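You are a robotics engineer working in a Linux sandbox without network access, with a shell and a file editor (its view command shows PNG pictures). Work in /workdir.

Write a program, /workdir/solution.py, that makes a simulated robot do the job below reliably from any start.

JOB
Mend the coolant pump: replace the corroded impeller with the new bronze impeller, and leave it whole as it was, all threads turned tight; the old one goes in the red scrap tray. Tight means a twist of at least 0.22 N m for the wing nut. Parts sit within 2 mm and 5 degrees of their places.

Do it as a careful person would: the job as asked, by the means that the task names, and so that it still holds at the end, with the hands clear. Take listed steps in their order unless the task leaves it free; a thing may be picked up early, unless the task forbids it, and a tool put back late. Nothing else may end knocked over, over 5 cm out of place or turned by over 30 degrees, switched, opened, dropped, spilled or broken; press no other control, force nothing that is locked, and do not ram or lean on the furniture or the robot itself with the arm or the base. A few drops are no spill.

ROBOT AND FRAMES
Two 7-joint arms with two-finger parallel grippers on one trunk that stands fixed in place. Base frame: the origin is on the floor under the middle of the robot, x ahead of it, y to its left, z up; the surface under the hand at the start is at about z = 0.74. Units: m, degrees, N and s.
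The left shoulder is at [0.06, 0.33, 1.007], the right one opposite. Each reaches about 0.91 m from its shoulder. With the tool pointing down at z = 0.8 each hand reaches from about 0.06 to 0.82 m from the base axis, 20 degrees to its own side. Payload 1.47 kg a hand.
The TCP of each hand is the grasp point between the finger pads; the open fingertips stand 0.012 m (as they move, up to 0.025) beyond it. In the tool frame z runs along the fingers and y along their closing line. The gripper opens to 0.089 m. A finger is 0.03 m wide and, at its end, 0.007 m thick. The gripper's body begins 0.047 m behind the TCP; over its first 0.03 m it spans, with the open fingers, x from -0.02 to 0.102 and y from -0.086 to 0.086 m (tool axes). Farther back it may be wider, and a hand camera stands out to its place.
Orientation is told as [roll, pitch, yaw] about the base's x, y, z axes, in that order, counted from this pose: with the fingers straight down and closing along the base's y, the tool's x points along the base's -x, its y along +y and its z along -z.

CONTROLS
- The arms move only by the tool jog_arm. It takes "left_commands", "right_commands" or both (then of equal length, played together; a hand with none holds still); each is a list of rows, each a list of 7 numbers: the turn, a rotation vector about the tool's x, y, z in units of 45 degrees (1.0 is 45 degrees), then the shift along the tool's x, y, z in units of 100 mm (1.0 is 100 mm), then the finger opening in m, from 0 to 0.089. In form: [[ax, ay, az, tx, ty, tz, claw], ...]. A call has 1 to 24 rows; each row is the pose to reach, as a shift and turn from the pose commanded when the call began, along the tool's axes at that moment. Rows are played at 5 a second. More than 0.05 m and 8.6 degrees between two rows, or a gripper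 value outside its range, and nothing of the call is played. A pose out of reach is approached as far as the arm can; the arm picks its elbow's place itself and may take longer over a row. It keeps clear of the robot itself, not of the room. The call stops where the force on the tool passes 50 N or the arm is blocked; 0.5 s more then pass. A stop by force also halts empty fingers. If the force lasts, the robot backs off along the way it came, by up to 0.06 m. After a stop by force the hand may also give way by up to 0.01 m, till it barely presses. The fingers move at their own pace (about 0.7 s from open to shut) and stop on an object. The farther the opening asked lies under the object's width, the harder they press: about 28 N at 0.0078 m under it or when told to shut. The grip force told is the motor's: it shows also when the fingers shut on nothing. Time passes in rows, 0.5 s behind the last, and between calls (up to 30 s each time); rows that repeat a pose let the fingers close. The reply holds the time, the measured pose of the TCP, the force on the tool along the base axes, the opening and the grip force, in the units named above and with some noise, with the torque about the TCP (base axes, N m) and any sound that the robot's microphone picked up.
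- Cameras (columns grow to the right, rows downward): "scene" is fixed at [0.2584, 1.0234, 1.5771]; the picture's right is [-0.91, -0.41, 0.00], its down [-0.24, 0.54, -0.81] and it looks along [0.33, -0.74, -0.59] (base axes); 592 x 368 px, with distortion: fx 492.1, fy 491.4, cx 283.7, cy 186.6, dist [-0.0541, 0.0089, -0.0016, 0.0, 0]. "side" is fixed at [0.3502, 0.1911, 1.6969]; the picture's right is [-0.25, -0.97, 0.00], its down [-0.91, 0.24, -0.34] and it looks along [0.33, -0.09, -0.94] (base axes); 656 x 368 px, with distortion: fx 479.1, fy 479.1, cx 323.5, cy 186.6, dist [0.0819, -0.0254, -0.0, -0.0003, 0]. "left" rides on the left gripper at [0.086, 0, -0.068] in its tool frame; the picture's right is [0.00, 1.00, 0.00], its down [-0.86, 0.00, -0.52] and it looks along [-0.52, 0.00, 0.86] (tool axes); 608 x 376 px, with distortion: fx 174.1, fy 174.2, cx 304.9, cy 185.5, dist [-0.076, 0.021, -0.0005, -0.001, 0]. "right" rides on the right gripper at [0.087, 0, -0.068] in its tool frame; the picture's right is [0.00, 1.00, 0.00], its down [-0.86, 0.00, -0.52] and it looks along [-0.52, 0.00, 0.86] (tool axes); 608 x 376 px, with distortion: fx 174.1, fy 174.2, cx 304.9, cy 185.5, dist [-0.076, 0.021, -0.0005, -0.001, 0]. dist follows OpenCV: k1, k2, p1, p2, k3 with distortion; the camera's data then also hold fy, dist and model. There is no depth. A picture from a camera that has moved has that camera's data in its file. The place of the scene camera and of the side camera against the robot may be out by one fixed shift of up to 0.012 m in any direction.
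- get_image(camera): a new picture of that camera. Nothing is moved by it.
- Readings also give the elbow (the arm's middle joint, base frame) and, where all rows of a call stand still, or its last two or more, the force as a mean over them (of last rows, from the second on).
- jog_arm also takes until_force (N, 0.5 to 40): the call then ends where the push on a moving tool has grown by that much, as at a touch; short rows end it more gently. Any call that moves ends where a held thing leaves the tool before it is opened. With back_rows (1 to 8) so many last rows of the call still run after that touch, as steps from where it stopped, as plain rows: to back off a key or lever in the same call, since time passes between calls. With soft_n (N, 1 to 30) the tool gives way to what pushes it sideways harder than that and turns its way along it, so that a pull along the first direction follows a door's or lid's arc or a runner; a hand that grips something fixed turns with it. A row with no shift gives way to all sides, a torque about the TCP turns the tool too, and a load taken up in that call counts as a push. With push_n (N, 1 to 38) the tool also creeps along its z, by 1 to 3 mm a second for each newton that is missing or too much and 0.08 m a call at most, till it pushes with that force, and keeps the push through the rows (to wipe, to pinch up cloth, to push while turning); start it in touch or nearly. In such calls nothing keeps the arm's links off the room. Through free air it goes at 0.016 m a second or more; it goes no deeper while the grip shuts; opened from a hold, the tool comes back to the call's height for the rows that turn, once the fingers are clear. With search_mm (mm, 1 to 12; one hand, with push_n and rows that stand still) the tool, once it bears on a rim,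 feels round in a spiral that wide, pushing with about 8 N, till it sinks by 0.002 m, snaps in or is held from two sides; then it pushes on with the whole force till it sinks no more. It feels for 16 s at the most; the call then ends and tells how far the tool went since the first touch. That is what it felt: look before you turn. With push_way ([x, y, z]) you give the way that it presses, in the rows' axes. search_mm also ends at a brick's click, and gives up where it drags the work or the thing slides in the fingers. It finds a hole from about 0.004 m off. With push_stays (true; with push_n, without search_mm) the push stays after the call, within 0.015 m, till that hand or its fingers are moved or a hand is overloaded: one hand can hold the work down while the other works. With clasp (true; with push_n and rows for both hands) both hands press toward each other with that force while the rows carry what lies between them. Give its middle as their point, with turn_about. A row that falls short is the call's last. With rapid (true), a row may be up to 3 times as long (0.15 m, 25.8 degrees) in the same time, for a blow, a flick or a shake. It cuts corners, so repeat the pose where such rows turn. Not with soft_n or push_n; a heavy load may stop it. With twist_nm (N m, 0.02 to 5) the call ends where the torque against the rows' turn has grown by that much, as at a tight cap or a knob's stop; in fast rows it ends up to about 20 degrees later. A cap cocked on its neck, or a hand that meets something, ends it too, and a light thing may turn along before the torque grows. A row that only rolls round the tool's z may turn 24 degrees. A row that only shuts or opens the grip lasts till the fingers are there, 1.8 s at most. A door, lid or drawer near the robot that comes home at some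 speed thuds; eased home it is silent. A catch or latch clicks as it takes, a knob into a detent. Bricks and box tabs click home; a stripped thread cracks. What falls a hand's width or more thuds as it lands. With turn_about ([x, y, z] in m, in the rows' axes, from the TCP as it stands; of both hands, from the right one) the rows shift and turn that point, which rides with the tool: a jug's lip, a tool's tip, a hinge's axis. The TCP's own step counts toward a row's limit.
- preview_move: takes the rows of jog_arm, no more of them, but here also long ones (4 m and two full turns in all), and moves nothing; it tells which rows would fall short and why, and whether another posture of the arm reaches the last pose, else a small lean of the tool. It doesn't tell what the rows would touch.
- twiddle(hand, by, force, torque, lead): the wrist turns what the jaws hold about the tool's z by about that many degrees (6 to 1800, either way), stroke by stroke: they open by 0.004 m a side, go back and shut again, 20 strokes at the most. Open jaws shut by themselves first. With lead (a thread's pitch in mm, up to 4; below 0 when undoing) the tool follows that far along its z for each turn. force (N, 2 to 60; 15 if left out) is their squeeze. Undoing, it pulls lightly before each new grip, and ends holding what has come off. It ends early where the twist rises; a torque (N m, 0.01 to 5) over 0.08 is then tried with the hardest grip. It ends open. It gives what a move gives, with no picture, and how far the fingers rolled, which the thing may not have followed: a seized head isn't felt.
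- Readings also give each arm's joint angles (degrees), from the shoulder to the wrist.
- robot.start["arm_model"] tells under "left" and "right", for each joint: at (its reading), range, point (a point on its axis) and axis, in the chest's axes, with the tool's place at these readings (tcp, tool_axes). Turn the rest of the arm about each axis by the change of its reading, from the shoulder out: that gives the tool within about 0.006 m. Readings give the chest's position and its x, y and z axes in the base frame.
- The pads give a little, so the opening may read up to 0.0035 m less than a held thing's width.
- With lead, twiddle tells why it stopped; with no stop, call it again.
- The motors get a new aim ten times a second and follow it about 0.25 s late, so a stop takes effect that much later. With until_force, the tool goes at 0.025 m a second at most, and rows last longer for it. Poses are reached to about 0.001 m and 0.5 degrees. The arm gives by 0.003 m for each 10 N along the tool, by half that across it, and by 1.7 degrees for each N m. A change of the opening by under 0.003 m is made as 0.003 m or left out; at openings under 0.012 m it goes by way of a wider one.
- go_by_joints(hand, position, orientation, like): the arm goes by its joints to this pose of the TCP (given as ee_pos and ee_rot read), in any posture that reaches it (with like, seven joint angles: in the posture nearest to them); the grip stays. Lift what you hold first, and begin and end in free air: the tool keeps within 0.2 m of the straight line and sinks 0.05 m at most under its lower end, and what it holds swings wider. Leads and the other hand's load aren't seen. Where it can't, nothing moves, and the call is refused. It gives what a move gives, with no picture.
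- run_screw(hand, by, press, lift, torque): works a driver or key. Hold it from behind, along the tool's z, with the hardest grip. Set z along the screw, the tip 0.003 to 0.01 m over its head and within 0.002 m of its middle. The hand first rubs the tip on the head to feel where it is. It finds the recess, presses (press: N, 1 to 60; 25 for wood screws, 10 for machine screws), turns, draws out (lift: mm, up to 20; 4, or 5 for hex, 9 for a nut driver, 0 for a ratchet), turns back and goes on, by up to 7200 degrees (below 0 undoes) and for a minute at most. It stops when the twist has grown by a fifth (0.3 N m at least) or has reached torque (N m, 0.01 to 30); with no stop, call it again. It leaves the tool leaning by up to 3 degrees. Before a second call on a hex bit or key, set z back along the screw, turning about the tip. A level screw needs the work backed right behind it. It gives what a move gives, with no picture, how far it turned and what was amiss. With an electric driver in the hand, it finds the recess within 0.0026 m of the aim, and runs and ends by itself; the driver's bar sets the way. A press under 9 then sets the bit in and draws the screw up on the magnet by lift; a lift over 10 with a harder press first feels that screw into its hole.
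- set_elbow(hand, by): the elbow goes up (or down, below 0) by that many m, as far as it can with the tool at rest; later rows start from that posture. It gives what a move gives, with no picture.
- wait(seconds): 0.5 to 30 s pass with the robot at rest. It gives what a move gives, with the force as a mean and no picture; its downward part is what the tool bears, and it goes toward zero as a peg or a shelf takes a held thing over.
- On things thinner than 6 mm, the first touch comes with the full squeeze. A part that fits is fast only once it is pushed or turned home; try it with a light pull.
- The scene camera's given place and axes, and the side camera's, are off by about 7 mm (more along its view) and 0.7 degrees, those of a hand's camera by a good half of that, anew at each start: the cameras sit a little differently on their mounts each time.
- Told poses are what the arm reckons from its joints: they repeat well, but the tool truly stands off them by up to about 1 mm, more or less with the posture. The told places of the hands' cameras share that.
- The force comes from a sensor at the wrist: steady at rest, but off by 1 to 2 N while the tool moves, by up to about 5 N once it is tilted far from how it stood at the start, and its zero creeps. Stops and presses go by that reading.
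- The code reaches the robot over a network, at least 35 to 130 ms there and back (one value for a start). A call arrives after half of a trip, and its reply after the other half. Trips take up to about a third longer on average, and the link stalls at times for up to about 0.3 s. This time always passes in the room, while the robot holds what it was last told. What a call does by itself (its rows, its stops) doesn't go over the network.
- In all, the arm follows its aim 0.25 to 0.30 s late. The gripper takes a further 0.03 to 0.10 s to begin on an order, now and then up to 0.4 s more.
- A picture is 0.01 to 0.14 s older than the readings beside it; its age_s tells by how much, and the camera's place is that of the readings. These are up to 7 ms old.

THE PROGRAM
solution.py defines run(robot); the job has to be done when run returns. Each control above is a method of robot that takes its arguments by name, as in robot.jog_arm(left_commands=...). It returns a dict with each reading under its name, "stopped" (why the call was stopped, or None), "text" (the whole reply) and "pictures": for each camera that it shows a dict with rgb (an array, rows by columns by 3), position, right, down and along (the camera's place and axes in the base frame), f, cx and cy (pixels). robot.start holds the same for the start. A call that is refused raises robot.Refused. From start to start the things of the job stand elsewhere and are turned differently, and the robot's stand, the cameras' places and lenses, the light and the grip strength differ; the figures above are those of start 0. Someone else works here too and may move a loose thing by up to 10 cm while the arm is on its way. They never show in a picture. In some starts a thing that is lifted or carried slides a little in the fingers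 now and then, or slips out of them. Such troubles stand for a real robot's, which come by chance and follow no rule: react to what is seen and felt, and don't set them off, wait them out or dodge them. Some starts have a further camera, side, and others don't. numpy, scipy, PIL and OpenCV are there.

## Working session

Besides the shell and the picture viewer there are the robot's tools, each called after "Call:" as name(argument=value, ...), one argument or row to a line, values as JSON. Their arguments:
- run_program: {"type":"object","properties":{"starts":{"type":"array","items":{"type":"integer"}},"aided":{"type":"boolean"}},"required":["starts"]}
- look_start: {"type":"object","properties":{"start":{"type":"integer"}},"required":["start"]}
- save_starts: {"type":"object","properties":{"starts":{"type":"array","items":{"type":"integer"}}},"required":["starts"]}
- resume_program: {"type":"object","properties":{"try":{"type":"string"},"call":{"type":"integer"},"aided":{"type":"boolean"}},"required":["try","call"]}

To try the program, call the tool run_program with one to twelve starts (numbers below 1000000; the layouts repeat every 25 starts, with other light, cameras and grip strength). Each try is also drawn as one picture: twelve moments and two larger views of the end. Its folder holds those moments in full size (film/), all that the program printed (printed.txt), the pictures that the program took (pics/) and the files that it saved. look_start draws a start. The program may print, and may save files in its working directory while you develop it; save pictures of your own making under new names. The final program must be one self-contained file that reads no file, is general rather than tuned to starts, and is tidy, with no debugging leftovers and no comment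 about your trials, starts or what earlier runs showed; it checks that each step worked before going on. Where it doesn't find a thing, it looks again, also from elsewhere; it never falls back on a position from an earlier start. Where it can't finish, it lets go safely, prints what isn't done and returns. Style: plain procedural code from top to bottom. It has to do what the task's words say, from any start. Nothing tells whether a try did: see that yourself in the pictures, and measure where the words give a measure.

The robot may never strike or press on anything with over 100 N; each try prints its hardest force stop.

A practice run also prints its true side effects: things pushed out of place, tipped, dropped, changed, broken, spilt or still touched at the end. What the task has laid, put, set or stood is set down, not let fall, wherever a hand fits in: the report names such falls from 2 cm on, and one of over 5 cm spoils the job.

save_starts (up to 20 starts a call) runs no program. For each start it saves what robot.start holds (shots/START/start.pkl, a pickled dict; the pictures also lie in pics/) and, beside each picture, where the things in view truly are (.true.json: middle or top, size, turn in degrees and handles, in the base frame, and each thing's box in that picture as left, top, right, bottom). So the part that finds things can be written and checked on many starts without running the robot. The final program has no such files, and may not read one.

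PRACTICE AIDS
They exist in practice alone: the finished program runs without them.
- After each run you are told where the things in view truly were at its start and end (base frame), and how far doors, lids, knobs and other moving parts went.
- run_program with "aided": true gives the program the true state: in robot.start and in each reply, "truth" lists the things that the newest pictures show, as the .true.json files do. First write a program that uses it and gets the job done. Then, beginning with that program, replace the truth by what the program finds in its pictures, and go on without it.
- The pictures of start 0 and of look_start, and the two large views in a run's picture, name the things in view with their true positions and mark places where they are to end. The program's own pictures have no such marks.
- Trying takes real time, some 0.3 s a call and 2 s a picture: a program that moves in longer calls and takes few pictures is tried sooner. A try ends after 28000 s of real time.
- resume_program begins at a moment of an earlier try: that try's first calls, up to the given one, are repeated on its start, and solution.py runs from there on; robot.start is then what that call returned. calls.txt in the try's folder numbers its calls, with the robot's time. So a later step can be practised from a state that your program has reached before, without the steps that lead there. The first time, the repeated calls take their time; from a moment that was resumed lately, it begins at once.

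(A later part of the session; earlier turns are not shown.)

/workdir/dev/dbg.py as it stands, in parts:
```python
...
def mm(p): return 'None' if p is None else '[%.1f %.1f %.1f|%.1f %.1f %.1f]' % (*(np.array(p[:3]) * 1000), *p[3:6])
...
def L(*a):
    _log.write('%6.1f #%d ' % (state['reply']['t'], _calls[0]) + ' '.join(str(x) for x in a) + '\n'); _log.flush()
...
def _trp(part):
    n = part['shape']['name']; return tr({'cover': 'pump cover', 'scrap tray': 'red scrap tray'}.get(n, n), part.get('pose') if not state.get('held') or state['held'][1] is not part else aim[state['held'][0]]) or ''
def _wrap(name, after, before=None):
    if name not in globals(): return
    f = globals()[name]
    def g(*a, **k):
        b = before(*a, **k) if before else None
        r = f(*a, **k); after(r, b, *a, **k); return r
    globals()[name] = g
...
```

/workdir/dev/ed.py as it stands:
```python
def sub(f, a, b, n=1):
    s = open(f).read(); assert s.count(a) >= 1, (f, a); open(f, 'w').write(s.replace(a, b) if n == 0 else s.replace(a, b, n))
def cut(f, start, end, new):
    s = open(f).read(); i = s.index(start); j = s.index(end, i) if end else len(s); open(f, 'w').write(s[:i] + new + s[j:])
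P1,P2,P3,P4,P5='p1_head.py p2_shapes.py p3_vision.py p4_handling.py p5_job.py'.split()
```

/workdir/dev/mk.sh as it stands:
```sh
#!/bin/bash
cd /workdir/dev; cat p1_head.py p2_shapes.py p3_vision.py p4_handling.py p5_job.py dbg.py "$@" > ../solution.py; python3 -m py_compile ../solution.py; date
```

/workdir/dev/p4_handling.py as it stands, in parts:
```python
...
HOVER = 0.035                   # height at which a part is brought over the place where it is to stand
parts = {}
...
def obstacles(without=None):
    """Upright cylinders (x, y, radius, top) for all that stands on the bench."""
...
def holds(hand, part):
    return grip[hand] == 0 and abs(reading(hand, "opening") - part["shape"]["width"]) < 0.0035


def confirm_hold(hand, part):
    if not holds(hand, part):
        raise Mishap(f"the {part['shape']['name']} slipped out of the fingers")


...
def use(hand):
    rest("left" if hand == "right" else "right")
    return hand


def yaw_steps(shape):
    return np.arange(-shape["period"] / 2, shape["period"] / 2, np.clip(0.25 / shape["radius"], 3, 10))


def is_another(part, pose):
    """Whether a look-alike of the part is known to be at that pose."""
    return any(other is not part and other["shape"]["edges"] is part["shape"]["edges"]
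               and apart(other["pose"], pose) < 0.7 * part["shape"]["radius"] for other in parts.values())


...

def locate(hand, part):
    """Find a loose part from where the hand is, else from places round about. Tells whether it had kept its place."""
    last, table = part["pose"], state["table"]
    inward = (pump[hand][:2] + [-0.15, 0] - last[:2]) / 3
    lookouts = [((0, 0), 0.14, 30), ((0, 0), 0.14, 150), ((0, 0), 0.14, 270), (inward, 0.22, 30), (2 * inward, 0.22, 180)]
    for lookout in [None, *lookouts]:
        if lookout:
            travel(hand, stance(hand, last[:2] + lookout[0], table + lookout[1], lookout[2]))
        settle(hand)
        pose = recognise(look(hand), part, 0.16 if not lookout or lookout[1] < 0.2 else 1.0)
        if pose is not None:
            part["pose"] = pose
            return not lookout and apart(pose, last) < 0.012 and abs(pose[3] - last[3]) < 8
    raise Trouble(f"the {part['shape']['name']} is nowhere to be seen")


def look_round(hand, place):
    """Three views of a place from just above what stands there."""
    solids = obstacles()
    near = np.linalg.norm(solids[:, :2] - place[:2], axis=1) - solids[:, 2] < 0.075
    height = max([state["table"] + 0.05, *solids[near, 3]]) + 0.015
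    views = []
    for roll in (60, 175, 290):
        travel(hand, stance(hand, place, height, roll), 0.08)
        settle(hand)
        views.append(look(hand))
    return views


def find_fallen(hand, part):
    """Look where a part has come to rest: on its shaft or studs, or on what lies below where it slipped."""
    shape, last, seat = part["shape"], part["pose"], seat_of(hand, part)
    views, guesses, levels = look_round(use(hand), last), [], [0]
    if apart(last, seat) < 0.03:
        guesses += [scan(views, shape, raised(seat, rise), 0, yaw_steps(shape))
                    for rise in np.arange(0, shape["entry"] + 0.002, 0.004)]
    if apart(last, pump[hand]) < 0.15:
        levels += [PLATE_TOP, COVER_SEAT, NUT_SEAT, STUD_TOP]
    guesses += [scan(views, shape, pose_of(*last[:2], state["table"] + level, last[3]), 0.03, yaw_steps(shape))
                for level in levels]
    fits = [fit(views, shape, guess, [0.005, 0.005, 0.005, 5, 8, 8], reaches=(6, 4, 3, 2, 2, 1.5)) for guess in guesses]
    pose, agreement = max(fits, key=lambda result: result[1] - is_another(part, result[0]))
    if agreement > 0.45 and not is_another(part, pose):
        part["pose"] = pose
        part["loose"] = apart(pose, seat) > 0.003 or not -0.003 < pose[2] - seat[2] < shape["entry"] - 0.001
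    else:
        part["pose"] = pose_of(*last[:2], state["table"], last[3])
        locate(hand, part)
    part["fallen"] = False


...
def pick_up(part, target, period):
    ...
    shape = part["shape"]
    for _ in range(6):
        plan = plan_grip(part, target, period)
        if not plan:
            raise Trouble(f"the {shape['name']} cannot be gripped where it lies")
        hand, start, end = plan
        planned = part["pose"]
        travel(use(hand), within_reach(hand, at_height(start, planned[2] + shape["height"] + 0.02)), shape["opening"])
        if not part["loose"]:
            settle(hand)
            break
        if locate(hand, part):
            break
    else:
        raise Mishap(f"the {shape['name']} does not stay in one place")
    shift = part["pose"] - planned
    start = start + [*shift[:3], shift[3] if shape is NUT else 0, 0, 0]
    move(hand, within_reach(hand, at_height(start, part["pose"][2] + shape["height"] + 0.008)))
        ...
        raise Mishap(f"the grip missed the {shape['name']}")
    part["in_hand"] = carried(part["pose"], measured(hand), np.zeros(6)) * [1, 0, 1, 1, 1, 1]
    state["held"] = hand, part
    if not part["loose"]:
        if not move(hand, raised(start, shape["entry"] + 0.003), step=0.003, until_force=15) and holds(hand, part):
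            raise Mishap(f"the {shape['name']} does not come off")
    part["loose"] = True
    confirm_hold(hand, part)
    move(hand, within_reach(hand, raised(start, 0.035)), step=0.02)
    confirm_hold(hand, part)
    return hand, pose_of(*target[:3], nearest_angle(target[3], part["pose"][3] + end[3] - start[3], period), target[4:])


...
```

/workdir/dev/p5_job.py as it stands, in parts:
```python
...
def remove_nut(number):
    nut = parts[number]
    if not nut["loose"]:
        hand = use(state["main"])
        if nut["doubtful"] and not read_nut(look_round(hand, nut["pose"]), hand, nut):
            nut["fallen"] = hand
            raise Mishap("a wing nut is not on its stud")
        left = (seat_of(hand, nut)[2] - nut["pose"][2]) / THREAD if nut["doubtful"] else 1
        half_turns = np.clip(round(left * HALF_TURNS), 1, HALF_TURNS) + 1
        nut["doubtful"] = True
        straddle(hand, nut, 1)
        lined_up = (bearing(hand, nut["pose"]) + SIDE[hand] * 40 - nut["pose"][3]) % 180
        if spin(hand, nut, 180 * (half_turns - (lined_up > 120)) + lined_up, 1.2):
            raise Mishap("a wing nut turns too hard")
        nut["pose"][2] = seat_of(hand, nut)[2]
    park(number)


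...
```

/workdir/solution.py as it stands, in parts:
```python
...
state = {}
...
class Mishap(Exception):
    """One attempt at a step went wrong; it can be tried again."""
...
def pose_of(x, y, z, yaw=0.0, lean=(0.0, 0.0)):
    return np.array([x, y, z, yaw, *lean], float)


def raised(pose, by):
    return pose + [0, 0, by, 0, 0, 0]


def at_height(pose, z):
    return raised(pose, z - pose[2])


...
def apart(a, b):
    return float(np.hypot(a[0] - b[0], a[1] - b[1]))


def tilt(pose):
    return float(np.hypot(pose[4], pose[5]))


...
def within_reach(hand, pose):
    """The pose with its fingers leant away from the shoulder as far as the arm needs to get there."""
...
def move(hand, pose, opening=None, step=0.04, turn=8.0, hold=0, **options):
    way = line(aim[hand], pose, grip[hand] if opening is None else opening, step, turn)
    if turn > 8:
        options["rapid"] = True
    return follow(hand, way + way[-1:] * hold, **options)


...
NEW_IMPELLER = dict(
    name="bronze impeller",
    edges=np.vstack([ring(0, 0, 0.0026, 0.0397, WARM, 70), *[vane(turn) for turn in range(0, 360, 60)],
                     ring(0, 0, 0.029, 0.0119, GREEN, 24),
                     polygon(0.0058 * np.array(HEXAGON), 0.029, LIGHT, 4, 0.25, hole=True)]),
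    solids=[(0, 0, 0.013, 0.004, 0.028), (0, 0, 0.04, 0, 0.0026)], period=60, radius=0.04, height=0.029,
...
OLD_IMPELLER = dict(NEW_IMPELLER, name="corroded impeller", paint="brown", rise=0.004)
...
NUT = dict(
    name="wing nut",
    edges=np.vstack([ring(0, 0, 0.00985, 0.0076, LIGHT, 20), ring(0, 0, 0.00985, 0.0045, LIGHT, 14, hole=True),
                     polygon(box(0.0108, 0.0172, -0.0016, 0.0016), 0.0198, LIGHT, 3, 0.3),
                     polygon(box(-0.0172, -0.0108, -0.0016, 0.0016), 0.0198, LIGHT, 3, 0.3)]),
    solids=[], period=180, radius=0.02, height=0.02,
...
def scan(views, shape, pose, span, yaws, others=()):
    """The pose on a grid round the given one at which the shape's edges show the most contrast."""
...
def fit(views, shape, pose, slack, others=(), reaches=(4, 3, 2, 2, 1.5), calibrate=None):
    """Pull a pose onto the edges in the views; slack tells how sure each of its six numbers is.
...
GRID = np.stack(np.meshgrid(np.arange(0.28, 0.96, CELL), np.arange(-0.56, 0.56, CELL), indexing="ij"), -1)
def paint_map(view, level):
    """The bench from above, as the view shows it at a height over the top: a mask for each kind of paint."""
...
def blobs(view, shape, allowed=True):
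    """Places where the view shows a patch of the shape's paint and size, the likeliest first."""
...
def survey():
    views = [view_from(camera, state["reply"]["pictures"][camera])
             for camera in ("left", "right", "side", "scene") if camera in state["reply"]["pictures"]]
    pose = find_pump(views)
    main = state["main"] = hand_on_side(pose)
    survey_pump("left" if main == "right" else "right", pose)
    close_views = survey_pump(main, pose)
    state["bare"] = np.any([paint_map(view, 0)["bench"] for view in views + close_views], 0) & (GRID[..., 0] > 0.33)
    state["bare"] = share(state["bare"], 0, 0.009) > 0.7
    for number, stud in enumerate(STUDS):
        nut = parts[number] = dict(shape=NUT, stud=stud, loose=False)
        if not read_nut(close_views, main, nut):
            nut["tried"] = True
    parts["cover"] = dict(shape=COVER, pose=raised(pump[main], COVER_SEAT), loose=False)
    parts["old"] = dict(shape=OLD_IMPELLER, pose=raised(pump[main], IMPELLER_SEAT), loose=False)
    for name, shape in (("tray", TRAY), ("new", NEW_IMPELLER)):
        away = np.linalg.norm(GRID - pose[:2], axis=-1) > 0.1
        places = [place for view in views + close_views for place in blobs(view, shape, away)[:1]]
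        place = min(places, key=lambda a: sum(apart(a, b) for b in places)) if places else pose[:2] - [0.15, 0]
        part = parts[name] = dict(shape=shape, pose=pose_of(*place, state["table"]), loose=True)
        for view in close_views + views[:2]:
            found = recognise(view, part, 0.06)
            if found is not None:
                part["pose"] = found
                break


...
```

```bash
cd /workdir/dev && python3 - <<'EOF'
from ed import *
cut(P4, 'def is_another(', 'def locate(', '''def mistaken(views, part, pose):
    """Whether the thing that the views show at that pose is another one of the part's form."""
    if part["shape"] is NUT:
        return any(other is not part and other["shape"] is NUT and np.linalg.norm(other["pose"][:3] - pose[:3]) < 0.014
                   for other in parts.values())
    if part["shape"] is NEW_IMPELLER or part["shape"] is OLD_IMPELLER:
        disc = np.linalg.norm(GRID - pose[:2], axis=-1) < 0.035
        maps = [paint_map(view, pose[2] + 0.01 - state["table"]) for view in views]
        bronze, seen = (sum(masks[name][disc].sum() for masks in maps) for name in ("bronze", "seen"))
        return (bronze > 0.15 * seen) != (part["shape"] is NEW_IMPELLER)
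    return False


def recognise(view, part, within, others=()):
    """The part's pose in a view: as it was last seen, else on the bench at most so far from there, else None."""
    shape, last = part["shape"], part["pose"]
    places = blobs(view, shape, np.linalg.norm(GRID - last[:2], axis=-1) < within)
    guesses = [pose_of(*place, state["table"], last[3]) for place in [last[:2], *places]]
    if last[2] > state["table"] + 0.003 or tilt(last) > 3:
        guesses.insert(0, last)
    for guess in guesses:
        pose = scan([view], shape, guess, max(0.016, 0.4 * shape["radius"]), yaw_steps(shape), others)
        pose, agreement = fit([view], shape, pose, [0.01, 0.01, shape["rise"], 5, 0.3, 0.3], others)
        if agreement > 0.55 and not mistaken([view], part, pose):
            return pose
    return None


''')
sub(P4, 'def look_round(hand, place):\n    """Three views of a place from just above what stands there."""\n    solids = obstacles()', 'def look_round(hand, part):\n    """Three views of where the part is thought to be, from just above all that stands there."""\n    place, solids = part["pose"], obstacles()')
sub(P4, 'height = max([state["table"] + 0.05, *solids[near, 3]]) + 0.015', 'height = max([state["table"] + 0.04, *solids[near, 3]]) + part["shape"]["height"] + 0.003')
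sub(P4, 'look_round(use(hand), last)', 'look_round(use(hand), part)')
sub(P5, 'look_round(hand, nut["pose"])', 'look_round(hand, nut)', 0)
sub(P4, '''    pose, agreement = max(fits, key=lambda result: result[1] - is_another(part, result[0]))
    if agreement > 0.45 and not is_another(part, pose):
        part["pose"] = pose
        part["loose"] = apart(pose, seat) > 0.003 or not -0.003 < pose[2] - seat[2] < shape["entry"] - 0.001
    else:
        part["pose"] = pose_of(*last[:2], state["table"], last[3])
''', '''    fits = [(agreement, pose) for pose, agreement in fits if agreement > 0.45 and not mistaken(views, part, pose)]
    if fits:
        pose = part["pose"] = max(fits, key=lambda result: result[0])[1]
        part["loose"] = apart(pose, seat) > 0.003 or pose[2] > seat[2] + shape["entry"] - 0.001
    else:
        part.update(pose=pose_of(*last[:2], state["table"], last[3]), loose=True)
''')
sub(P5, '''                part["pose"] = found
                break''', '''                part["pose"] = at_height(found, state["table"])
                break''')
cut(P4, '''    if not part["loose"]:
        if not move(hand, raised(start, shape["entry"]''', '''    confirm_hold(hand, part)
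    move(hand, within_reach(hand, raised(start, 0.035))''', '''    draw = 0.005 if part["loose"] else shape["entry"] + 0.003
    if not move(hand, raised(start, draw), step=0.003, until_force=15) and holds(hand, part):
        raise Mishap(f"the {shape['name']} does not come off")
    part["loose"] = True
''')
sub(P4, "raised(start, 0.035)", "raised(start, HOVER)")
EOF
cat >> dbg.py <<'EOF'
_wrap('find_fallen', lambda r, b, hand, part: L('  FOUND', part['shape']['name'], mm(part['pose']), part['loose'], _trp(part)))
_wrap('locate', lambda r, b, hand, part: L('  located', part['shape']['name'], r, mm(part['pose']), _trp(part)))
EOF
./mk.sh && python3 -m pyflakes ../solution.py 2>&1 | head; sed -n '/^def pick_up/,/^def tool_for/p' p4_handling.py
```

```text
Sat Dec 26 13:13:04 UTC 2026
python3.13: No module named pyflakes
def pick_up(part, target, period):
    """Grip a part and lift it clear. Returns the hand and the target, turned as the plan has it."""
    shape = part["shape"]
    for _ in range(6):
        plan = plan_grip(part, target, period)
        if not plan:
            raise Trouble(f"the {shape['name']} cannot be gripped where it lies")
        hand, start, end = plan
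        planned = part["pose"]
        travel(use(hand), within_reach(hand, at_height(start, planned[2] + shape["height"] + 0.02)), shape["opening"])
        if not part["loose"]:
            settle(hand)
            break
        if locate(hand, part):
            break
    else:
        raise Mishap(f"the {shape['name']} does not stay in one place")
    shift = part["pose"] - planned
    start = start + [*shift[:3], shift[3] if shape is NUT else 0, 0, 0]
    move(hand, within_reach(hand, at_height(start, part["pose"][2] + shape["height"] + 0.008)))
    if not move(hand, start, step=0.005, until_force=6) and aim[hand][2] > start[2] + 0.003:
        raise Mishap(f"the fingers met something beside the {shape['name']}")
    set_fingers(hand, 0.0)
    if not holds(hand, part):
        raise Mishap(f"the grip missed the {shape['name']}")
    part["in_hand"] = carried(part["pose"], measured(hand), np.zeros(6)) * [1, 0, 1, 1, 1, 1]
    state["held"] = hand, part
    draw = 0.005 if part["loose"] else shape["entry"] + 0.003
    if not move(hand, raised(start, draw), step=0.003, until_force=15) and holds(hand, part):
        raise Mishap(f"the {shape['name']} does not come off")
    part["loose"] = True
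    confirm_hold(hand, part)
    move(hand, within_reach(hand, raised(start, HOVER)), step=0.02)
    confirm_hold(hand, part)
    return hand, pose_of(*target[:3], nearest_angle(target[3], part["pose"][3] + end[3] - start[3], period), target[4:])


def tool_for(part, target):
```

Call:
run_program(
  starts=[21,26,27,33,34,36,38,39,40,41,43,45],
  aided=true,
)

```text
start 21: the program ran to its end; ended at 877 s after 436 calls; force stops 0; side effects: none; picture: runs/021_start21/film.png
truly, at the start (base frame, m): bronze impeller middle [0.474, 0.015, 0.754], turned -19.0 degrees; pump cover middle [0.621, -0.02, 0.824], turned -90.0 degrees; wing nut middle [0.676, -0.02, 0.822], turned -90.0 degrees; wing nut middle [0.577, 0.037, 0.822], turned -90.0 degrees; wing nut middle [0.577, -0.077, 0.822], turned -90.0 degrees; corroded impeller middle [0.61, -0.02, 0.797], turned -90.0 degrees; scrap top [0.61, -0.238, 0.744], turned -55.0 degrees; red scrap tray middle [0.61, -0.238, 0.755], turned -55.0 degrees
truly, at the end (base frame, m): bronze impeller middle [0.61, -0.02, 0.797], turned -31.0 degrees; pump cover middle [0.622, -0.02, 0.824], turned -90.0 degrees; wing nut middle [0.676, -0.02, 0.822], turned 116.0 degrees; wing nut middle [0.577, 0.037, 0.822], turned 123.0 degrees; wing nut middle [0.577, -0.077, 0.822], turned -145.0 degrees; corroded impeller middle [0.611, -0.238, 0.758], turned -115.0 degrees; scrap top [0.61, -0.238, 0.744], turned -55.0 degrees; red scrap tray middle [0.61, -0.238, 0.755], turned -55.0 degrees
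The pump is mended.

start 26: the program ran to its end; ended at 647 s after 312 calls; force stops 0; side effects: none; picture: runs/021_start26/film.png
truly, at the start (base frame, m): bronze impeller middle [0.637, 0.302, 0.754], turned -11.0 degrees; pump cover middle [0.671, 0.13, 0.824], turned -90.0 degrees; wing nut middle [0.726, 0.13, 0.822], turned -90.0 degrees; wing nut middle [0.627, 0.187, 0.822], turned -90.0 degrees; wing nut middle [0.627, 0.073, 0.822], turned -90.0 degrees; corroded impeller middle [0.66, 0.13, 0.797], turned -90.0 degrees; scrap top [0.589, -0.033, 0.744], turned -83.0 degrees; red scrap tray middle [0.589, -0.033, 0.755], turned -83.0 degrees
truly, at the end (base frame, m): bronze impeller middle [0.66, 0.13, 0.797], turned -29.0 degrees; pump cover middle [0.671, 0.131, 0.824], turned -90.0 degrees; wing nut middle [0.769, 0.212, 0.75], turned 51.0 degrees; wing nut middle [0.511, 0.21, 0.75], turned -163.0 degrees; wing nut middle [0.537, 0.291, 0.75], turned -152.0 degrees; corroded impeller middle [0.592, -0.033, 0.758], turned -104.0 degrees; scrap top [0.589, -0.033, 0.744], turned -83.0 degrees
a wing nut does not take its thread; trying again
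a wing nut is not on its stud; trying again
Stopped because the wing nut cannot be gripped where it lies. Not done: screw the wing nuts on; tighten the wing nuts

start 27: the program ran to its end; ended at 919 s after 450 calls; force stops 0; side effects: none; picture: runs/021_start27/film.png
truly, at the start (base frame, m): bronze impeller middle [0.612, 0.16, 0.754], turned -44.0 degrees; pump cover middle [0.622, -0.02, 0.824], turned -90.0 degrees; wing nut middle [0.676, -0.02, 0.822], turned -90.0 degrees; wing nut middle [0.577, 0.037, 0.822], turned -90.0 degrees; wing nut middle [0.577, -0.077, 0.822], turned -90.0 degrees; corroded impeller middle [0.61, -0.02, 0.797], turned -90.0 degrees; scrap top [0.71, -0.244, 0.744], turned -96.0 degrees; red scrap tray middle [0.71, -0.244, 0.755], turned -96.0 degrees
truly, at the end (base frame, m): bronze impeller middle [0.61, -0.02, 0.797], turned -30.0 degrees; pump cover middle [0.622, -0.02, 0.824], turned -90.0 degrees; wing nut middle [0.676, -0.02, 0.822], turned 115.0 degrees; wing nut middle [0.577, 0.037, 0.822], turned 122.0 degrees; wing nut middle [0.577, -0.077, 0.822], turned -144.0 degrees; corroded impeller middle [0.711, -0.245, 0.758], turned -117.0 degrees; scrap top [0.71, -0.244, 0.744], turned -96.0 degrees
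the cover slipped out of the fingers; trying again
The pump is mended.

start 33: the program ran to its end; ended at 936 s after 469 calls; force stops 0; side effects: none; picture: runs/021_start33/film.png
truly, at the start (base frame, m): bronze impeller middle [0.423, 0.23, 0.754], turned 29.0 degrees; pump cover middle [0.621, 0.08, 0.824], turned -90.0 degrees; wing nut middle [0.676, 0.08, 0.822], turned -90.0 degrees; wing nut middle [0.577, 0.137, 0.822], turned -90.0 degrees; wing nut middle [0.577, 0.023, 0.822], turned -90.0 degrees; corroded impeller middle [0.61, 0.08, 0.797], turned -90.0 degrees; scrap top [0.64, -0.201, 0.744], turned -81.0 degrees
truly, at the end (base frame, m): bronze impeller middle [0.61, 0.08, 0.797], turned 30.0 degrees; pump cover middle [0.622, 0.08, 0.824], turned -90.0 degrees; wing nut middle [0.676, 0.08, 0.822], turned 137.0 degrees; wing nut middle [0.577, 0.137, 0.822], turned 84.0 degrees; wing nut middle [0.577, 0.023, 0.822], turned 164.0 degrees; corroded impeller middle [0.64, -0.201, 0.758], turned -122.0 degrees; scrap top [0.64, -0.201, 0.744], turned -81.0 degrees
The pump is mended.

start 34: the program ran to its end; ended at 889 s after 433 calls; force stops 0; side effects: none; picture: runs/021_start34/film.png
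truly, at the start (base frame, m): bronze impeller middle [0.59, 0.204, 0.754], turned -75.0 degrees; pump cover middle [0.621, 0.03, 0.824], turned -90.0 degrees; wing nut middle [0.676, 0.03, 0.822], turned -90.0 degrees; wing nut middle [0.577, 0.087, 0.822], turned -90.0 degrees; wing nut middle [0.577, -0.027, 0.822], turned -90.0 degrees; corroded impeller middle [0.61, 0.03, 0.797], turned -90.0 degrees; scrap top [0.651, -0.287, 0.744], turned -79.0 degrees
truly, at the end (base frame, m): bronze impeller middle [0.61, 0.03, 0.797], turned -91.0 degrees; pump cover middle [0.622, 0.03, 0.824], turned -90.0 degrees; wing nut middle [0.676, 0.03, 0.822], turned 127.0 degrees; wing nut middle [0.577, 0.087, 0.822], turned 108.0 degrees; wing nut middle [0.577, -0.027, 0.822], turned 163.0 degrees; corroded impeller middle [0.651, -0.287, 0.758], turned -129.0 degrees; scrap top [0.651, -0.287, 0.744], turned -79.0 degrees
The pump is mended.

start 36: the program ran to its end; ended at 2524 s after 1179 calls; force stops 0; side effects: none; picture: runs/021_start36/film.png
truly, at the start (base frame, m): bronze impeller middle [0.71, 0.233, 0.754], turned 53.0 degrees; pump cover middle [0.621, 0.08, 0.824], turned -90.0 degrees; wing nut middle [0.676, 0.08, 0.822], turned -90.0 degrees; wing nut middle [0.577, 0.137, 0.822], turned -90.0 degrees; wing nut middle [0.577, 0.023, 0.822], turned -90.0 degrees; corroded impeller middle [0.61, 0.08, 0.797], turned -90.0 degrees; scrap top [0.534, -0.203, 0.744], turned -105.0 degrees; red scrap tray middle [0.534, -0.203, 0.755], turned -105.0 degrees
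truly, at the end (base frame, m): bronze impeller middle [0.61, 0.08, 0.797], turned 29.0 degrees; pump cover middle [0.622, 0.08, 0.824], turned -90.0 degrees; wing nut middle [0.676, 0.08, 0.822], turned 112.0 degrees; wing nut middle [0.577, 0.137, 0.822], turned 109.0 degrees; wing nut middle [0.577, 0.023, 0.822], turned 167.0 degrees; corroded impeller middle [0.539, -0.205, 0.758], turned -106.0 degrees; scrap top [0.534, -0.203, 0.744], turned -105.0 degrees; red scrap tray middle [0.534, -0.203, 0.755], turned -105.0 degrees
a wing nut binds on its thread; trying again
a wing nut binds on its thread; trying again
a wing nut binds on its thread; trying again
a wing nut binds on its thread; trying again
a wing nut binds on its thread; trying again
a wing nut binds on its thread; trying again
a wing nut binds on its thread; trying again
a wing nut binds on its thread; trying again
a wing nut binds on its thread; trying again
The pump is mended.

start 38: the program ran to its end; ended at 933 s after 460 calls; force stops 0; side effects: none; picture: runs/021_start38/film.png
truly, at the start (base frame, m): bronze impeller middle [0.63, 0.234, 0.754], turned 111.0 degrees; pump cover middle [0.621, 0.03, 0.824], turned -90.0 degrees; wing nut middle [0.676, 0.03, 0.822], turned -90.0 degrees; wing nut middle [0.577, 0.087, 0.822], turned -90.0 degrees; wing nut middle [0.577, -0.027, 0.822], turned -90.0 degrees; corroded impeller middle [0.61, 0.03, 0.797], turned -90.0 degrees; scrap top [0.508, -0.192, 0.744], turned -84.0 degrees; red scrap tray middle [0.508, -0.192, 0.755], turned -84.0 degrees
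truly, at the end (base frame, m): bronze impeller middle [0.61, 0.03, 0.797], turned 88.0 degrees; pump cover middle [0.622, 0.03, 0.824], turned -90.0 degrees; wing nut middle [0.676, 0.03, 0.822], turned 130.0 degrees; wing nut middle [0.577, 0.087, 0.822], turned 89.0 degrees; wing nut middle [0.577, -0.027, 0.822], turned 163.0 degrees; corroded impeller middle [0.512, -0.192, 0.758], turned -105.0 degrees; scrap top [0.508, -0.192, 0.744], turned -84.0 degrees; red scrap tray middle [0.508, -0.192, 0.755], turned -84.0 degrees
The pump is mended.

start 39: the program ran to its end; ended at 1607 s after 798 calls; force stops 0; side effects: none; picture: runs/021_start39/film.png
truly, at the start (base frame, m): bronze impeller middle [0.763, 0.211, 0.754], turned 147.0 degrees; pump cover middle [0.671, 0.03, 0.824], turned -90.0 degrees; wing nut middle [0.726, 0.03, 0.822], turned -90.0 degrees; wing nut middle [0.627, 0.087, 0.822], turned -90.0 degrees; wing nut middle [0.627, -0.027, 0.822], turned -90.0 degrees; corroded impeller middle [0.66, 0.03, 0.797], turned -90.0 degrees; scrap top [0.61, -0.188, 0.744], turned -83.0 degrees; red scrap tray middle [0.61, -0.188, 0.755], turned -83.0 degrees
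truly, at the end (base frame, m): bronze impeller middle [0.66, 0.03, 0.797], turned 151.0 degrees; pump cover middle [0.672, 0.03, 0.824], turned -90.0 degrees; wing nut middle [0.726, 0.03, 0.822], turned -113.0 degrees; wing nut middle [0.627, 0.087, 0.822], turned -73.0 degrees; wing nut middle [0.627, -0.027, 0.822], turned 166.0 degrees; corroded impeller middle [0.611, -0.188, 0.758], turned -114.0 degrees; scrap top [0.61, -0.188, 0.744], turned -83.0 degrees
a wing nut binds on its thread; trying again
a wing nut turns too hard; trying again
a wing nut binds on its thread; trying again
a wing nut binds on its thread; trying again
a wing nut binds on its thread; trying again
The pump is mended.

start 40: the program ran to its end; ended at 915 s after 443 calls; force stops 0; side effects: none; picture: runs/021_start40/film.png
truly, at the start (base frame, m): bronze impeller middle [0.476, 0.366, 0.754], turned -99.0 degrees; pump cover middle [0.621, 0.13, 0.824], turned -90.0 degrees; wing nut middle [0.676, 0.13, 0.822], turned -90.0 degrees; wing nut middle [0.577, 0.187, 0.822], turned -90.0 degrees; wing nut middle [0.577, 0.073, 0.822], turned -90.0 degrees; corroded impeller middle [0.61, 0.13, 0.797], turned -90.0 degrees; scrap top [0.539, -0.156, 0.744], turned -75.0 degrees; red scrap tray middle [0.539, -0.156, 0.755], turned -75.0 degrees
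truly, at the end (base frame, m): bronze impeller middle [0.61, 0.13, 0.797], turned -151.0 degrees; pump cover middle [0.622, 0.129, 0.824], turned -90.0 degrees; wing nut middle [0.676, 0.13, 0.822], turned 127.0 degrees; wing nut middle [0.577, 0.187, 0.822], turned 119.0 degrees; wing nut middle [0.577, 0.073, 0.822], turned 167.0 degrees; corroded impeller middle [0.54, -0.156, 0.758], turned -118.0 degrees; scrap top [0.539, -0.156, 0.744], turned -75.0 degrees; red scrap tray middle [0.539, -0.156, 0.755], turned -75.0 degrees
The pump is mended.

start 41: the program ran to its end; ended at 1677 s after 944 calls; force stops 0; side effects: none; picture: runs/021_start41/film.png
truly, at the start (base frame, m): bronze impeller middle [0.766, 0.278, 0.754], turned 38.0 degrees; pump cover middle [0.622, -0.02, 0.824], turned -90.0 degrees; wing nut middle [0.676, -0.02, 0.822], turned -90.0 degrees; wing nut middle [0.577, 0.037, 0.822], turned -90.0 degrees; wing nut middle [0.577, -0.077, 0.822], turned -90.0 degrees; corroded impeller middle [0.61, -0.02, 0.797], turned -90.0 degrees; scrap top [0.6, -0.287, 0.744], turned -121.0 degrees; red scrap tray middle [0.6, -0.287, 0.755], turned -121.0 degrees
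truly, at the end (base frame, m): bronze impeller middle [0.61, -0.02, 0.797], turned 30.0 degrees; pump cover middle [0.623, -0.02, 0.826], turned -90.0 degrees; wing nut middle [0.676, -0.02, 0.821], turned 73.0 degrees; wing nut middle [0.453, -0.075, 0.75], turned 158.0 degrees; wing nut middle [0.496, 0.109, 0.75], turned -172.0 degrees; corroded impeller middle [0.602, -0.288, 0.758], turned -122.0 degrees; scrap top [0.6, -0.287, 0.744], turned -121.0 degrees; red scrap tray middle [0.6, -0.287, 0.755], turned -121.0 degrees
a wing nut binds on its thread; trying again
a wing nut binds on its thread; trying again
a wing nut binds on its thread; trying again
a wing nut binds on its thread; trying again
a wing nut binds on its thread; trying again
a wing nut turns too hard; trying again
the wing nut does not go home; trying again
a wing nut binds on its thread; trying again
a wing nut turns too hard; trying again
the wing nut does not go home; trying again
Stopped because too many attempts went wrong. Not done: screw the wing nuts on; tighten the wing nuts

start 43: the program ran to its end; ended at 1769 s after 909 calls; force stops 0; side effects: none; picture: runs/021_start43/film.png
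truly, at the start (base frame, m): bronze impeller middle [0.516, 0.033, 0.754], turned 150.0 degrees; pump cover middle [0.672, -0.07, 0.824], turned -90.0 degrees; wing nut middle [0.726, -0.07, 0.822], turned -90.0 degrees; wing nut middle [0.627, -0.013, 0.822], turned -90.0 degrees; wing nut middle [0.627, -0.127, 0.822], turned -90.0 degrees; corroded impeller middle [0.66, -0.07, 0.797], turned -90.0 degrees; scrap top [0.683, -0.389, 0.744], turned -76.0 degrees
truly, at the end (base frame, m): bronze impeller middle [0.66, -0.07, 0.797], turned 151.0 degrees; pump cover middle [0.672, -0.069, 0.824], turned -90.0 degrees; wing nut middle [0.726, -0.07, 0.822], turned -30.0 degrees; wing nut middle [0.627, -0.013, 0.822], turned 159.0 degrees; wing nut middle [0.627, -0.127, 0.822], turned -153.0 degrees; corroded impeller middle [0.683, -0.389, 0.758], turned -127.0 degrees; scrap top [0.683, -0.389, 0.744], turned -76.0 degrees
a wing nut binds on its thread; trying again
a wing nut turns too hard; trying again
a wing nut binds on its thread; trying again
a wing nut binds on its thread; trying again
a wing nut turns too hard; trying again
a wing nut turns too hard; trying again
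a wing nut binds on its thread; trying again
a wing nut binds on its thread; trying again
a wing nut turns too hard; trying again
The pump is mended.

start 45: the program ran to its end; ended at 1634 s after 795 calls; force stops 0; side effects: none; picture: runs/021_start45/film.png
truly, at the start (base frame, m): bronze impeller middle [0.431, 0.208, 0.754], turned -109.0 degrees; pump cover middle [0.621, 0.08, 0.824], turned -90.0 degrees; wing nut middle [0.676, 0.08, 0.822], turned -90.0 degrees; wing nut middle [0.577, 0.137, 0.822], turned -90.0 degrees; wing nut middle [0.577, 0.023, 0.822], turned -90.0 degrees; corroded impeller middle [0.61, 0.08, 0.797], turned -90.0 degrees; scrap top [0.672, -0.222, 0.744], turned -92.0 degrees
truly, at the end (base frame, m): bronze impeller middle [0.61, 0.08, 0.797], turned -91.0 degrees; pump cover middle [0.622, 0.08, 0.825], turned -91.0 degrees; wing nut middle [0.676, 0.08, 0.822], turned 115.0 degrees; wing nut middle [0.577, 0.137, 0.824], turned -79.0 degrees; wing nut middle [0.413, 0.103, 0.75], turned -178.0 degrees; corroded impeller middle [0.673, -0.222, 0.758], turned -123.0 degrees; scrap top [0.672, -0.222, 0.744], turned -92.0 degrees
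a wing nut binds on its thread; trying again
a wing nut turns too hard; trying again
a wing nut binds on its thread; trying again
a wing nut turns too hard; trying again
a wing nut binds on its thread; trying again
a wing nut binds on its thread; trying again
a wing nut turns too hard; trying again
a wing nut binds on its thread; trying again
a wing nut turns too hard; trying again
a wing nut binds on its thread; trying again
Stopped because too many attempts went wrong. Not done: screw the wing nuts on; tighten the wing nuts
```

```bash
cd /workdir; awk '/STEP fit_into_pump/{c++} c>=2' runs/021_start36/log.txt | grep -v " fit \|look\|plan" | cut -c1-260 | head -90
```

```text
 477.0 #207 STEP fit_into_pump
 482.4 #212   located cover True [507.4 311.6 740.0|29.9 -0.0 0.1] [([0.518, 0.317, 0.76], -60.0, 0)]
 487.5 #215   fingers 0.000 l [507.1 311.3 756.2|37.8 -0.0 0.4] F [0.6, -0.6, -0.4] T [-0.04, -0.05, 0.0] o 0.0436 27.9
 495.8 #222   grip [0.4 0.0 -16.2|-7.9 -0.1 -0.2] -> [0.3 0.5 -16.1|-8.0 -0.2 0.1] [([0.621, 0.081, 0.853], -90.0, 0)]
 501.7 #224   lower True sank 25.9 l [609.3 80.1 820.1|7.9 0.3 -0.1] F [0.3, 0.4, -2.2] T [-0.07, 0.07, -0.01] o 0.0436 28.0
 503.0 #225   fingers 0.068 l [609.4 80.1 820.2|7.9 0.2 -0.1] F [0.4, 0.0, -0.1] T [0.0, 0.05, 0.0] o 0.068 0.1
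 504.1 #226   released cover [609.6 80.7 804.0|-0.1 0.1 0.0] [([0.622, 0.08, 0.824], -90.0, 0)]
 505.8 #229 STEP refit_nut
 509.9 #233   located wing nut True [444.4 112.3 740.0|2530.1 0.0 0.1] [([0.445, 0.112, 0.75], -170.0, 0)]
 513.9 #236   fingers 0.000 l [444.3 112.4 742.8|10.1 -0.2 -0.1] F [0.4, 0.1, 0.2] T [-0.02, 0.04, 0.0] o 0.016 27.6
 522.2 #243   grip [0.1 -0.0 -2.8|2520.0 0.2 0.1] -> [1.0 -0.7 -3.0|2519.5 -4.0 0.2] [([0.675, 0.081, 0.843], -170.0, 0)]
 526.3 #245   lower True sank 11.0 l [675.2 80.6 821.9|10.4 3.5 0.1] F [4.2, -1.7, -0.3] T [-0.13, -0.03, -0.02] o 0.016 27.6
 527.8 #246   fingers 0.046 l [673.6 81.3 822.5|10.4 3.8 0.6] F [0.1, -0.2, -0.4] T [0.03, 0.0, -0.01] o 0.046 0.1
 529.5 #247   released wing nut [676.3 80.3 818.9|2529.9 -0.5 -0.4] [([0.676, 0.08, 0.829], -171.0, 0)]
 604.9 #266   fingers 0.046 l [675.0 81.0 816.7|174.9 -0.1 0.0] F [0.0, 0.1, 0.2] T [-0.01, -0.02, -0.02] o 0.0464 0.0
 604.9 #266   spin -1980 (0.3,) -> False turned -1980 wing 10 [([0.676, 0.08, 0.822], 11.0, 0)]
 604.9 #266       l [675.0 81.0 816.7|174.9 -0.1 0.0] F [0.0, 0.1, 0.2] T [-0.01, -0.02, -0.02] o 0.0464 0.0
 608.1 #268    !! jog_arm ['stopped in row 21 (left hand): the torque grew by the amount asked; the commanded pose is now the measured one']
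 616.1 #270   fingers 0.046 l [675.6 80.7 816.7|89.6 0.1 -0.0] F [0.4, -0.2, 0.0] T [0.03, 0.03, -0.01] o 0.0456 0.0
 616.1 #270   spin -720 (0.1,) -> True turned -277 wing -87 [([0.676, 0.08, 0.821], 103.0, 0)]
 616.1 #270       l [675.6 80.7 816.7|89.6 0.1 -0.0] F [0.4, -0.2, 0.0] T [0.03, 0.03, -0.01] o 0.0456 0.0
 616.1 #270 STEP refit_nut
 622.2 #276   located wing nut True [451.9 21.1 740.0|2705.5 0.0 0.1] [([0.453, 0.02, 0.75], -175.0, 0)]
 626.4 #279   fingers 0.000 l [451.7 21.3 742.9|5.6 0.1 -0.2] F [0.4, 0.0, -0.2] T [0.0, 0.05, 0.0] o 0.016 28.4
 636.9 #286   grip [0.2 -0.0 -2.9|2699.9 -0.1 0.3] -> [0.2 -0.0 -2.9|2699.9 -0.1 0.3] [([0.576, 0.137, 0.843], 109.0, 0)]
 640.3 #288   lower True sank 10.4 l [576.6 138.4 822.4|290.1 -0.1 -0.0] F [1.1, 0.3, 0.1] T [0.03, 0.04, 0.01] o 0.016 28.0
 641.6 #289   fingers 0.046 l [576.1 137.4 822.5|290.1 -0.1 -0.0] F [0.4, -0.1, 0.1] T [0.01, 0.05, -0.01] o 0.046 0.0
 642.6 #290   released wing nut [576.7 138.2 819.5|2990.0 0.1 0.1] [([0.577, 0.137, 0.829], 109.0, 0)]
 674.7 #301    !! jog_arm ['stopped in row 22 (left hand): the torque grew by the amount asked; the commanded pose is now the measured one']
 682.8 #303   fingers 0.046 l [578.0 140.2 816.7|60.2 0.2 -0.3] F [-0.1, 0.0, -0.1] T [0.0, -0.04, -0.02] o 0.046 0.0
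 682.8 #303   spin -1980 (0.3,) -> True turned -947 wing 63 [([0.577, 0.137, 0.826], -118.0, 0)]
 682.8 #303       l [578.0 140.2 816.7|60.2 0.2 -0.3] F [-0.1, 0.0, -0.1] T [0.0, -0.04, -0.02] o 0.046 0.0
 682.8 #303 RECOVER NoneType: None [('bronze impeller', [0.61, 0.08, 0.797], 0), ('pump cover', [0.623, 0.08, 0.826], 3), ('wing nut', [0.676, 0.08, 0.822], 0), ('wing nut', [0.577, 0.137, 0.826], 0), ('wing nut', [0.481, 0.191, 0.75], 0), ('corroded impeller'
 683.9 #304   fingers 0.058 l [578.0 140.2 816.8|60.2 0.2 -0.3] F [0.0, -0.1, 0.1] T [0.02, -0.02, -0.01] o 0.058 0.1
 736.0 #328   fingers 0.046 l [576.0 137.8 816.7|214.5 -0.1 0.0] F [0.3, 0.1, -0.4] T [-0.01, 0.04, -0.01] o 0.0456 0.0
 736.0 #328   spin 1037 (1.2,) -> False turned 1037 wing 20 [([0.577, 0.138, 0.829], -157.0, 0)]
 736.0 #328       l [576.0 137.8 816.7|214.5 -0.1 0.0] F [0.3, 0.1, -0.4] T [-0.01, 0.04, -0.01] o 0.0456 0.0
 745.1 #334   fingers 0.000 l [575.6 137.4 823.0|19.5 0.0 0.0] F [0.4, 0.0, 0.0] T [0.0, 0.04, -0.01] o 0.016 27.7
 752.7 #341   grip [0.4 0.0 -3.6|1260.1 0.0 0.0] -> [0.4 0.0 -3.6|1260.1 0.0 0.0] [([0.444, 0.112, 0.785], -167.0, 0)]
 757.6 #343   lower True sank 8.0 l [443.9 112.2 743.5|9.7 -0.1 0.2] F [0.0, 0.5, 0.1] T [-0.06, -0.02, -0.01] o 0.016 27.7
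 758.9 #344   fingers 0.046 l [443.9 112.2 743.5|9.7 -0.1 0.2] F [0.4, 0.4, 0.3] T [-0.06, 0.04, -0.01] o 0.0456 0.1
 760.0 #345   released wing nut [444.3 112.3 739.9|1269.8 -0.1 0.2] [([0.445, 0.112, 0.75], -167.0, 0)]
 764.5 #351   located wing nut True [444.6 112.6 740.0|1273.8 0.0 0.0] [([0.445, 0.112, 0.75], -167.0, 0)]
 768.5 #354   fingers 0.000 l [444.4 112.7 743.1|13.7 -0.1 0.3] F [0.0, 0.2, 0.4] T [-0.03, -0.02, -0.01] o 0.016 27.5
 778.8 #361   grip [0.3 -0.0 -3.1|1260.1 0.0 -0.3] -> [0.3 -0.0 -3.1|1260.1 0.0 -0.3] [([0.576, 0.137, 0.843], 109.0, 0)]
 782.4 #363   lower True sank 10.3 l [576.5 138.4 822.7|289.9 0.2 0.2] F [0.8, 0.2, 0.5] T [-0.05, 0.0, 0.01] o 0.016 28.2
 783.7 #364   fingers 0.046 l [575.8 138.9 822.8|289.9 0.2 0.2] F [0.1, 0.4, 0.2] T [-0.06, 0.0, 0.0] o 0.046 0.1
 784.6 #365   released wing nut [576.6 138.1 819.6|1550.0 -0.1 0.0] [([0.577, 0.137, 0.829], 109.0, 0)]
 822.5 #377    !! jog_arm ['stopped in row 22 (left hand): the torque grew by the amount asked; the commanded pose is now the measured one']
 831.0 #379   fingers 0.046 l [578.1 140.0 816.6|59.0 0.2 -0.1] F [0.1, 0.3, 0.1] T [-0.05, 0.0, 0.01] o 0.0456 0.1
 831.0 #379   spin -1980 (0.3,) -> True turned -1128 wing 62 [([0.577, 0.137, 0.825], 73.0, 0)]
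 831.0 #379       l [578.1 140.0 816.6|59.0 0.2 -0.1] F [0.1, 0.3, 0.1] T [-0.05, 0.0, 0.01] o 0.0456 0.1
 831.0 #379 RECOVER NoneType: None [('bronze impeller', [0.61, 0.08, 0.797], 0), ('pump cover', [0.622, 0.08, 0.826], 2), ('wing nut', [0.676, 0.08, 0.822], 0), ('wing nut', [0.577, 0.137, 0.825], 0), ('wing nut', [0.481, 0.191, 0.75], 0), ('corroded impeller'
 832.0 #380   fingers 0.058 l [578.1 140.0 816.6|59.0 0.2 -0.1] F [0.1, 0.2, 0.1] T [-0.02, 0.0, 0.0] o 0.0576 0.0
 889.0 #405   fingers 0.046 l [575.5 137.9 816.9|214.7 0.0 0.0] F [0.5, 0.2, 0.3] T [-0.02, 0.06, 0.0] o 0.046 0.0
 889.0 #405   spin 1206 (1.2,) -> False turned 1206 wing 20 [([0.577, 0.138, 0.829], -159.0, 0)]
 889.0 #405       l [575.5 137.9 816.9|214.7 0.0 0.0] F [0.5, 0.2, 0.3] T [-0.02, 0.06, 0.0] o 0.046 0.0
 897.4 #411   fingers 0.000 l [575.9 137.5 822.8|19.7 -0.1 -0.0] F [0.6, -0.3, 0.3] T [-0.07, 0.04, -0.01] o 0.016 28.0
 905.6 #418   grip [0.1 0.0 -3.4|1439.9 0.1 -0.0] -> [0.1 0.0 -3.4|1439.9 0.1 -0.0] [([0.445, 0.112, 0.785], -169.0, 0)]
 910.4 #420   lower True sank 7.5 l [444.9 111.6 743.8|9.8 -0.1 -0.0] F [0.5, 0.8, 0.4] T [-0.08, 0.07, 0.0] o 0.016 27.8
 911.6 #421   fingers 0.046 l [445.0 111.6 743.8|9.8 -0.1 -0.0] F [0.6, 0.5, 0.2] T [-0.07, 0.08, -0.01] o 0.046 0.0
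 912.5 #422   released wing nut [445.0 111.6 740.4|1449.7 0.0 0.0] [([0.446, 0.112, 0.75], -169.0, 0)]
 917.1 #428   located wing nut True [445.0 112.2 740.0|1452.0 0.0 0.1] [([0.446, 0.112, 0.75], -169.0, 0)]
 921.7 #431   fingers 0.000 l [445.5 111.9 743.8|12.0 -0.1 -0.0] F [0.6, 0.3, 0.5] T [-0.04, 0.08, 0.0] o 0.016 27.7
 932.8 #438   grip [-0.5 0.0 -3.8|1440.0 0.1 0.1] -> [-0.5 0.0 -3.8|1440.0 0.1 0.1] [([0.576, 0.137, 0.842], 110.0, 1)]
 936.2 #440   lower True sank 10.5 l [577.1 137.4 823.3|290.2 -0.2 0.0] F [0.9, 0.1, 0.2] T [0.0, 0.03, 0.0] o 0.016 27.4
 937.3 #441   fingers 0.046 l [575.7 137.6 823.3|290.2 -0.2 0.0] F [0.7, 0.4, 0.3] T [-0.04, 0.09, -0.01] o 0.046 0.0
 938.3 #442   released wing nut [576.9 137.8 819.5|1730.2 -0.1 -0.1] [([0.577, 0.137, 0.829], 110.0, 0)]
 983.7 #455    !! jog_arm ['stopped in row 19 (left hand): the torque grew by the amount asked; the commanded pose is now the measured one']
 991.0 #457   fingers 0.046 l [574.3 139.1 817.0|148.3 0.2 0.3] F [0.6, 0.4, 0.1] T [-0.05, 0.08, -0.01] o 0.046 0.0
 991.0 #457   spin -1980 (0.3,) -> True turned -1219 wing -29 [([0.577, 0.137, 0.825], -32.0, 0)]
 991.0 #457       l [574.3 139.1 817.0|148.3 0.2 0.3] F [0.6, 0.4, 0.1] T [-0.05, 0.08, -0.01] o 0.046 0.0
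 991.0 #457 RECOVER NoneType: None [('bronze impeller', [0.61, 0.08, 0.797], 0), ('pump cover', [0.622, 0.08, 0.826], 2), ('wing nut', [0.676, 0.08, 0.822], 0), ('wing nut', [0.577, 0.137, 0.825], 0), ('wing nut', [0.481, 0.191, 0.75], 0), ('corroded impeller'
 992.1 #458   fingers 0.058 l [574.3 139.1 816.9|148.3 0.2 0.3] F [0.2, 0.3, 0.3] T [-0.04, 0.03, -0.01] o 0.058 0.0
1055.2 #484   fingers 0.046 l [575.5 137.1 816.6|214.5 0.1 -0.0] F [0.4, -0.2, 0.0] T [0.03, 0.06, 0.0] o 0.046 0.1
1055.2 #484   spin 1312 (1.2,) -> False turned 1312 wing 20 [([0.577, 0.138, 0.829], -158.0, 0)]
1055.2 #484       l [575.5 137.1 816.6|214.5 0.1 -0.0] F [0.4, -0.2, 0.0] T [0.03, 0.06, 0.0] o 0.046 0.1
1064.5 #490   fingers 0.000 l [575.9 137.6 822.8|19.5 0.0 0.0] F [1.3, -1.2, 0.4] T [-0.04, 0.09, 0.0] o 0.016 27.8
1072.3 #497   grip [0.0 0.0 -3.4|1440.1 0.0 0.0] -> [0.0 0.0 -3.4|1440.1 0.0 0.0] [([0.445, 0.112, 0.785], -168.0, 0)]
1077.0 #499   lower True sank 8.0 l [444.2 112.1 743.3|9.6 0.0 -0.1] F [0.4, 0.1, 0.2] T [0.0, 0.04, 0.0] o 0.016 27.3
1078.1 #500   fingers 0.046 l [444.2 112.1 743.2|9.6 0.0 -0.1] F [0.3, 0.0, 0.2] T [0.0, 0.03, 0.01] o 0.046 0.2
1079.0 #501   released wing nut [444.3 112.1 739.9|1449.7 0.0 -0.1] [([0.445, 0.112, 0.75], -168.0, 0)]
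1083.5 #507   located wing nut True [444.4 112.5 739.9|1451.7 -0.0 0.1] [([0.445, 0.112, 0.75], -168.0, 0)]
1087.5 #510   fingers 0.000 l [444.7 112.7 743.0|11.8 0.0 -0.1] F [0.3, 0.1, 0.4] T [-0.02, 0.03, -0.01] o 0.016 27.8
1097.8 #517   grip [-0.4 -0.0 -3.1|1439.9 0.0 0.2] -> [-0.4 -0.0 -3.1|1439.9 0.0 0.2] [([0.576, 0.137, 0.843], 110.0, 0)]
1101.6 #519   lower True sank 10.7 l [576.7 137.5 822.3|290.1 -0.2 -0.2] F [0.1, 0.1, 0.4] T [0.01, 0.01, -0.01] o 0.016 27.6
1102.9 #520   fingers 0.046 l [576.7 137.5 822.3|290.1 -0.2 -0.2] F [0.4, 0.0, 0.3] T [0.0, 0.05, 0.0] o 0.046 0.0
1104.0 #521   released wing nut [576.5 137.9 819.2|1730.0 0.0 -0.1] [([0.577, 0.137, 0.829], 110.0, 0)]
1153.8 #535    !! jog_arm ['stopped in row 17 (left hand): the torque grew by the amount asked; the commanded pose is now the measured one']
1160.6 #537   fingers 0.046 l [577.9 137.3 817.3|196.2 0.1 -0.2] F [0.3, 0.3, 0.2] T [-0.04, 0.03, 0.0] o 0.0456 0.0
```

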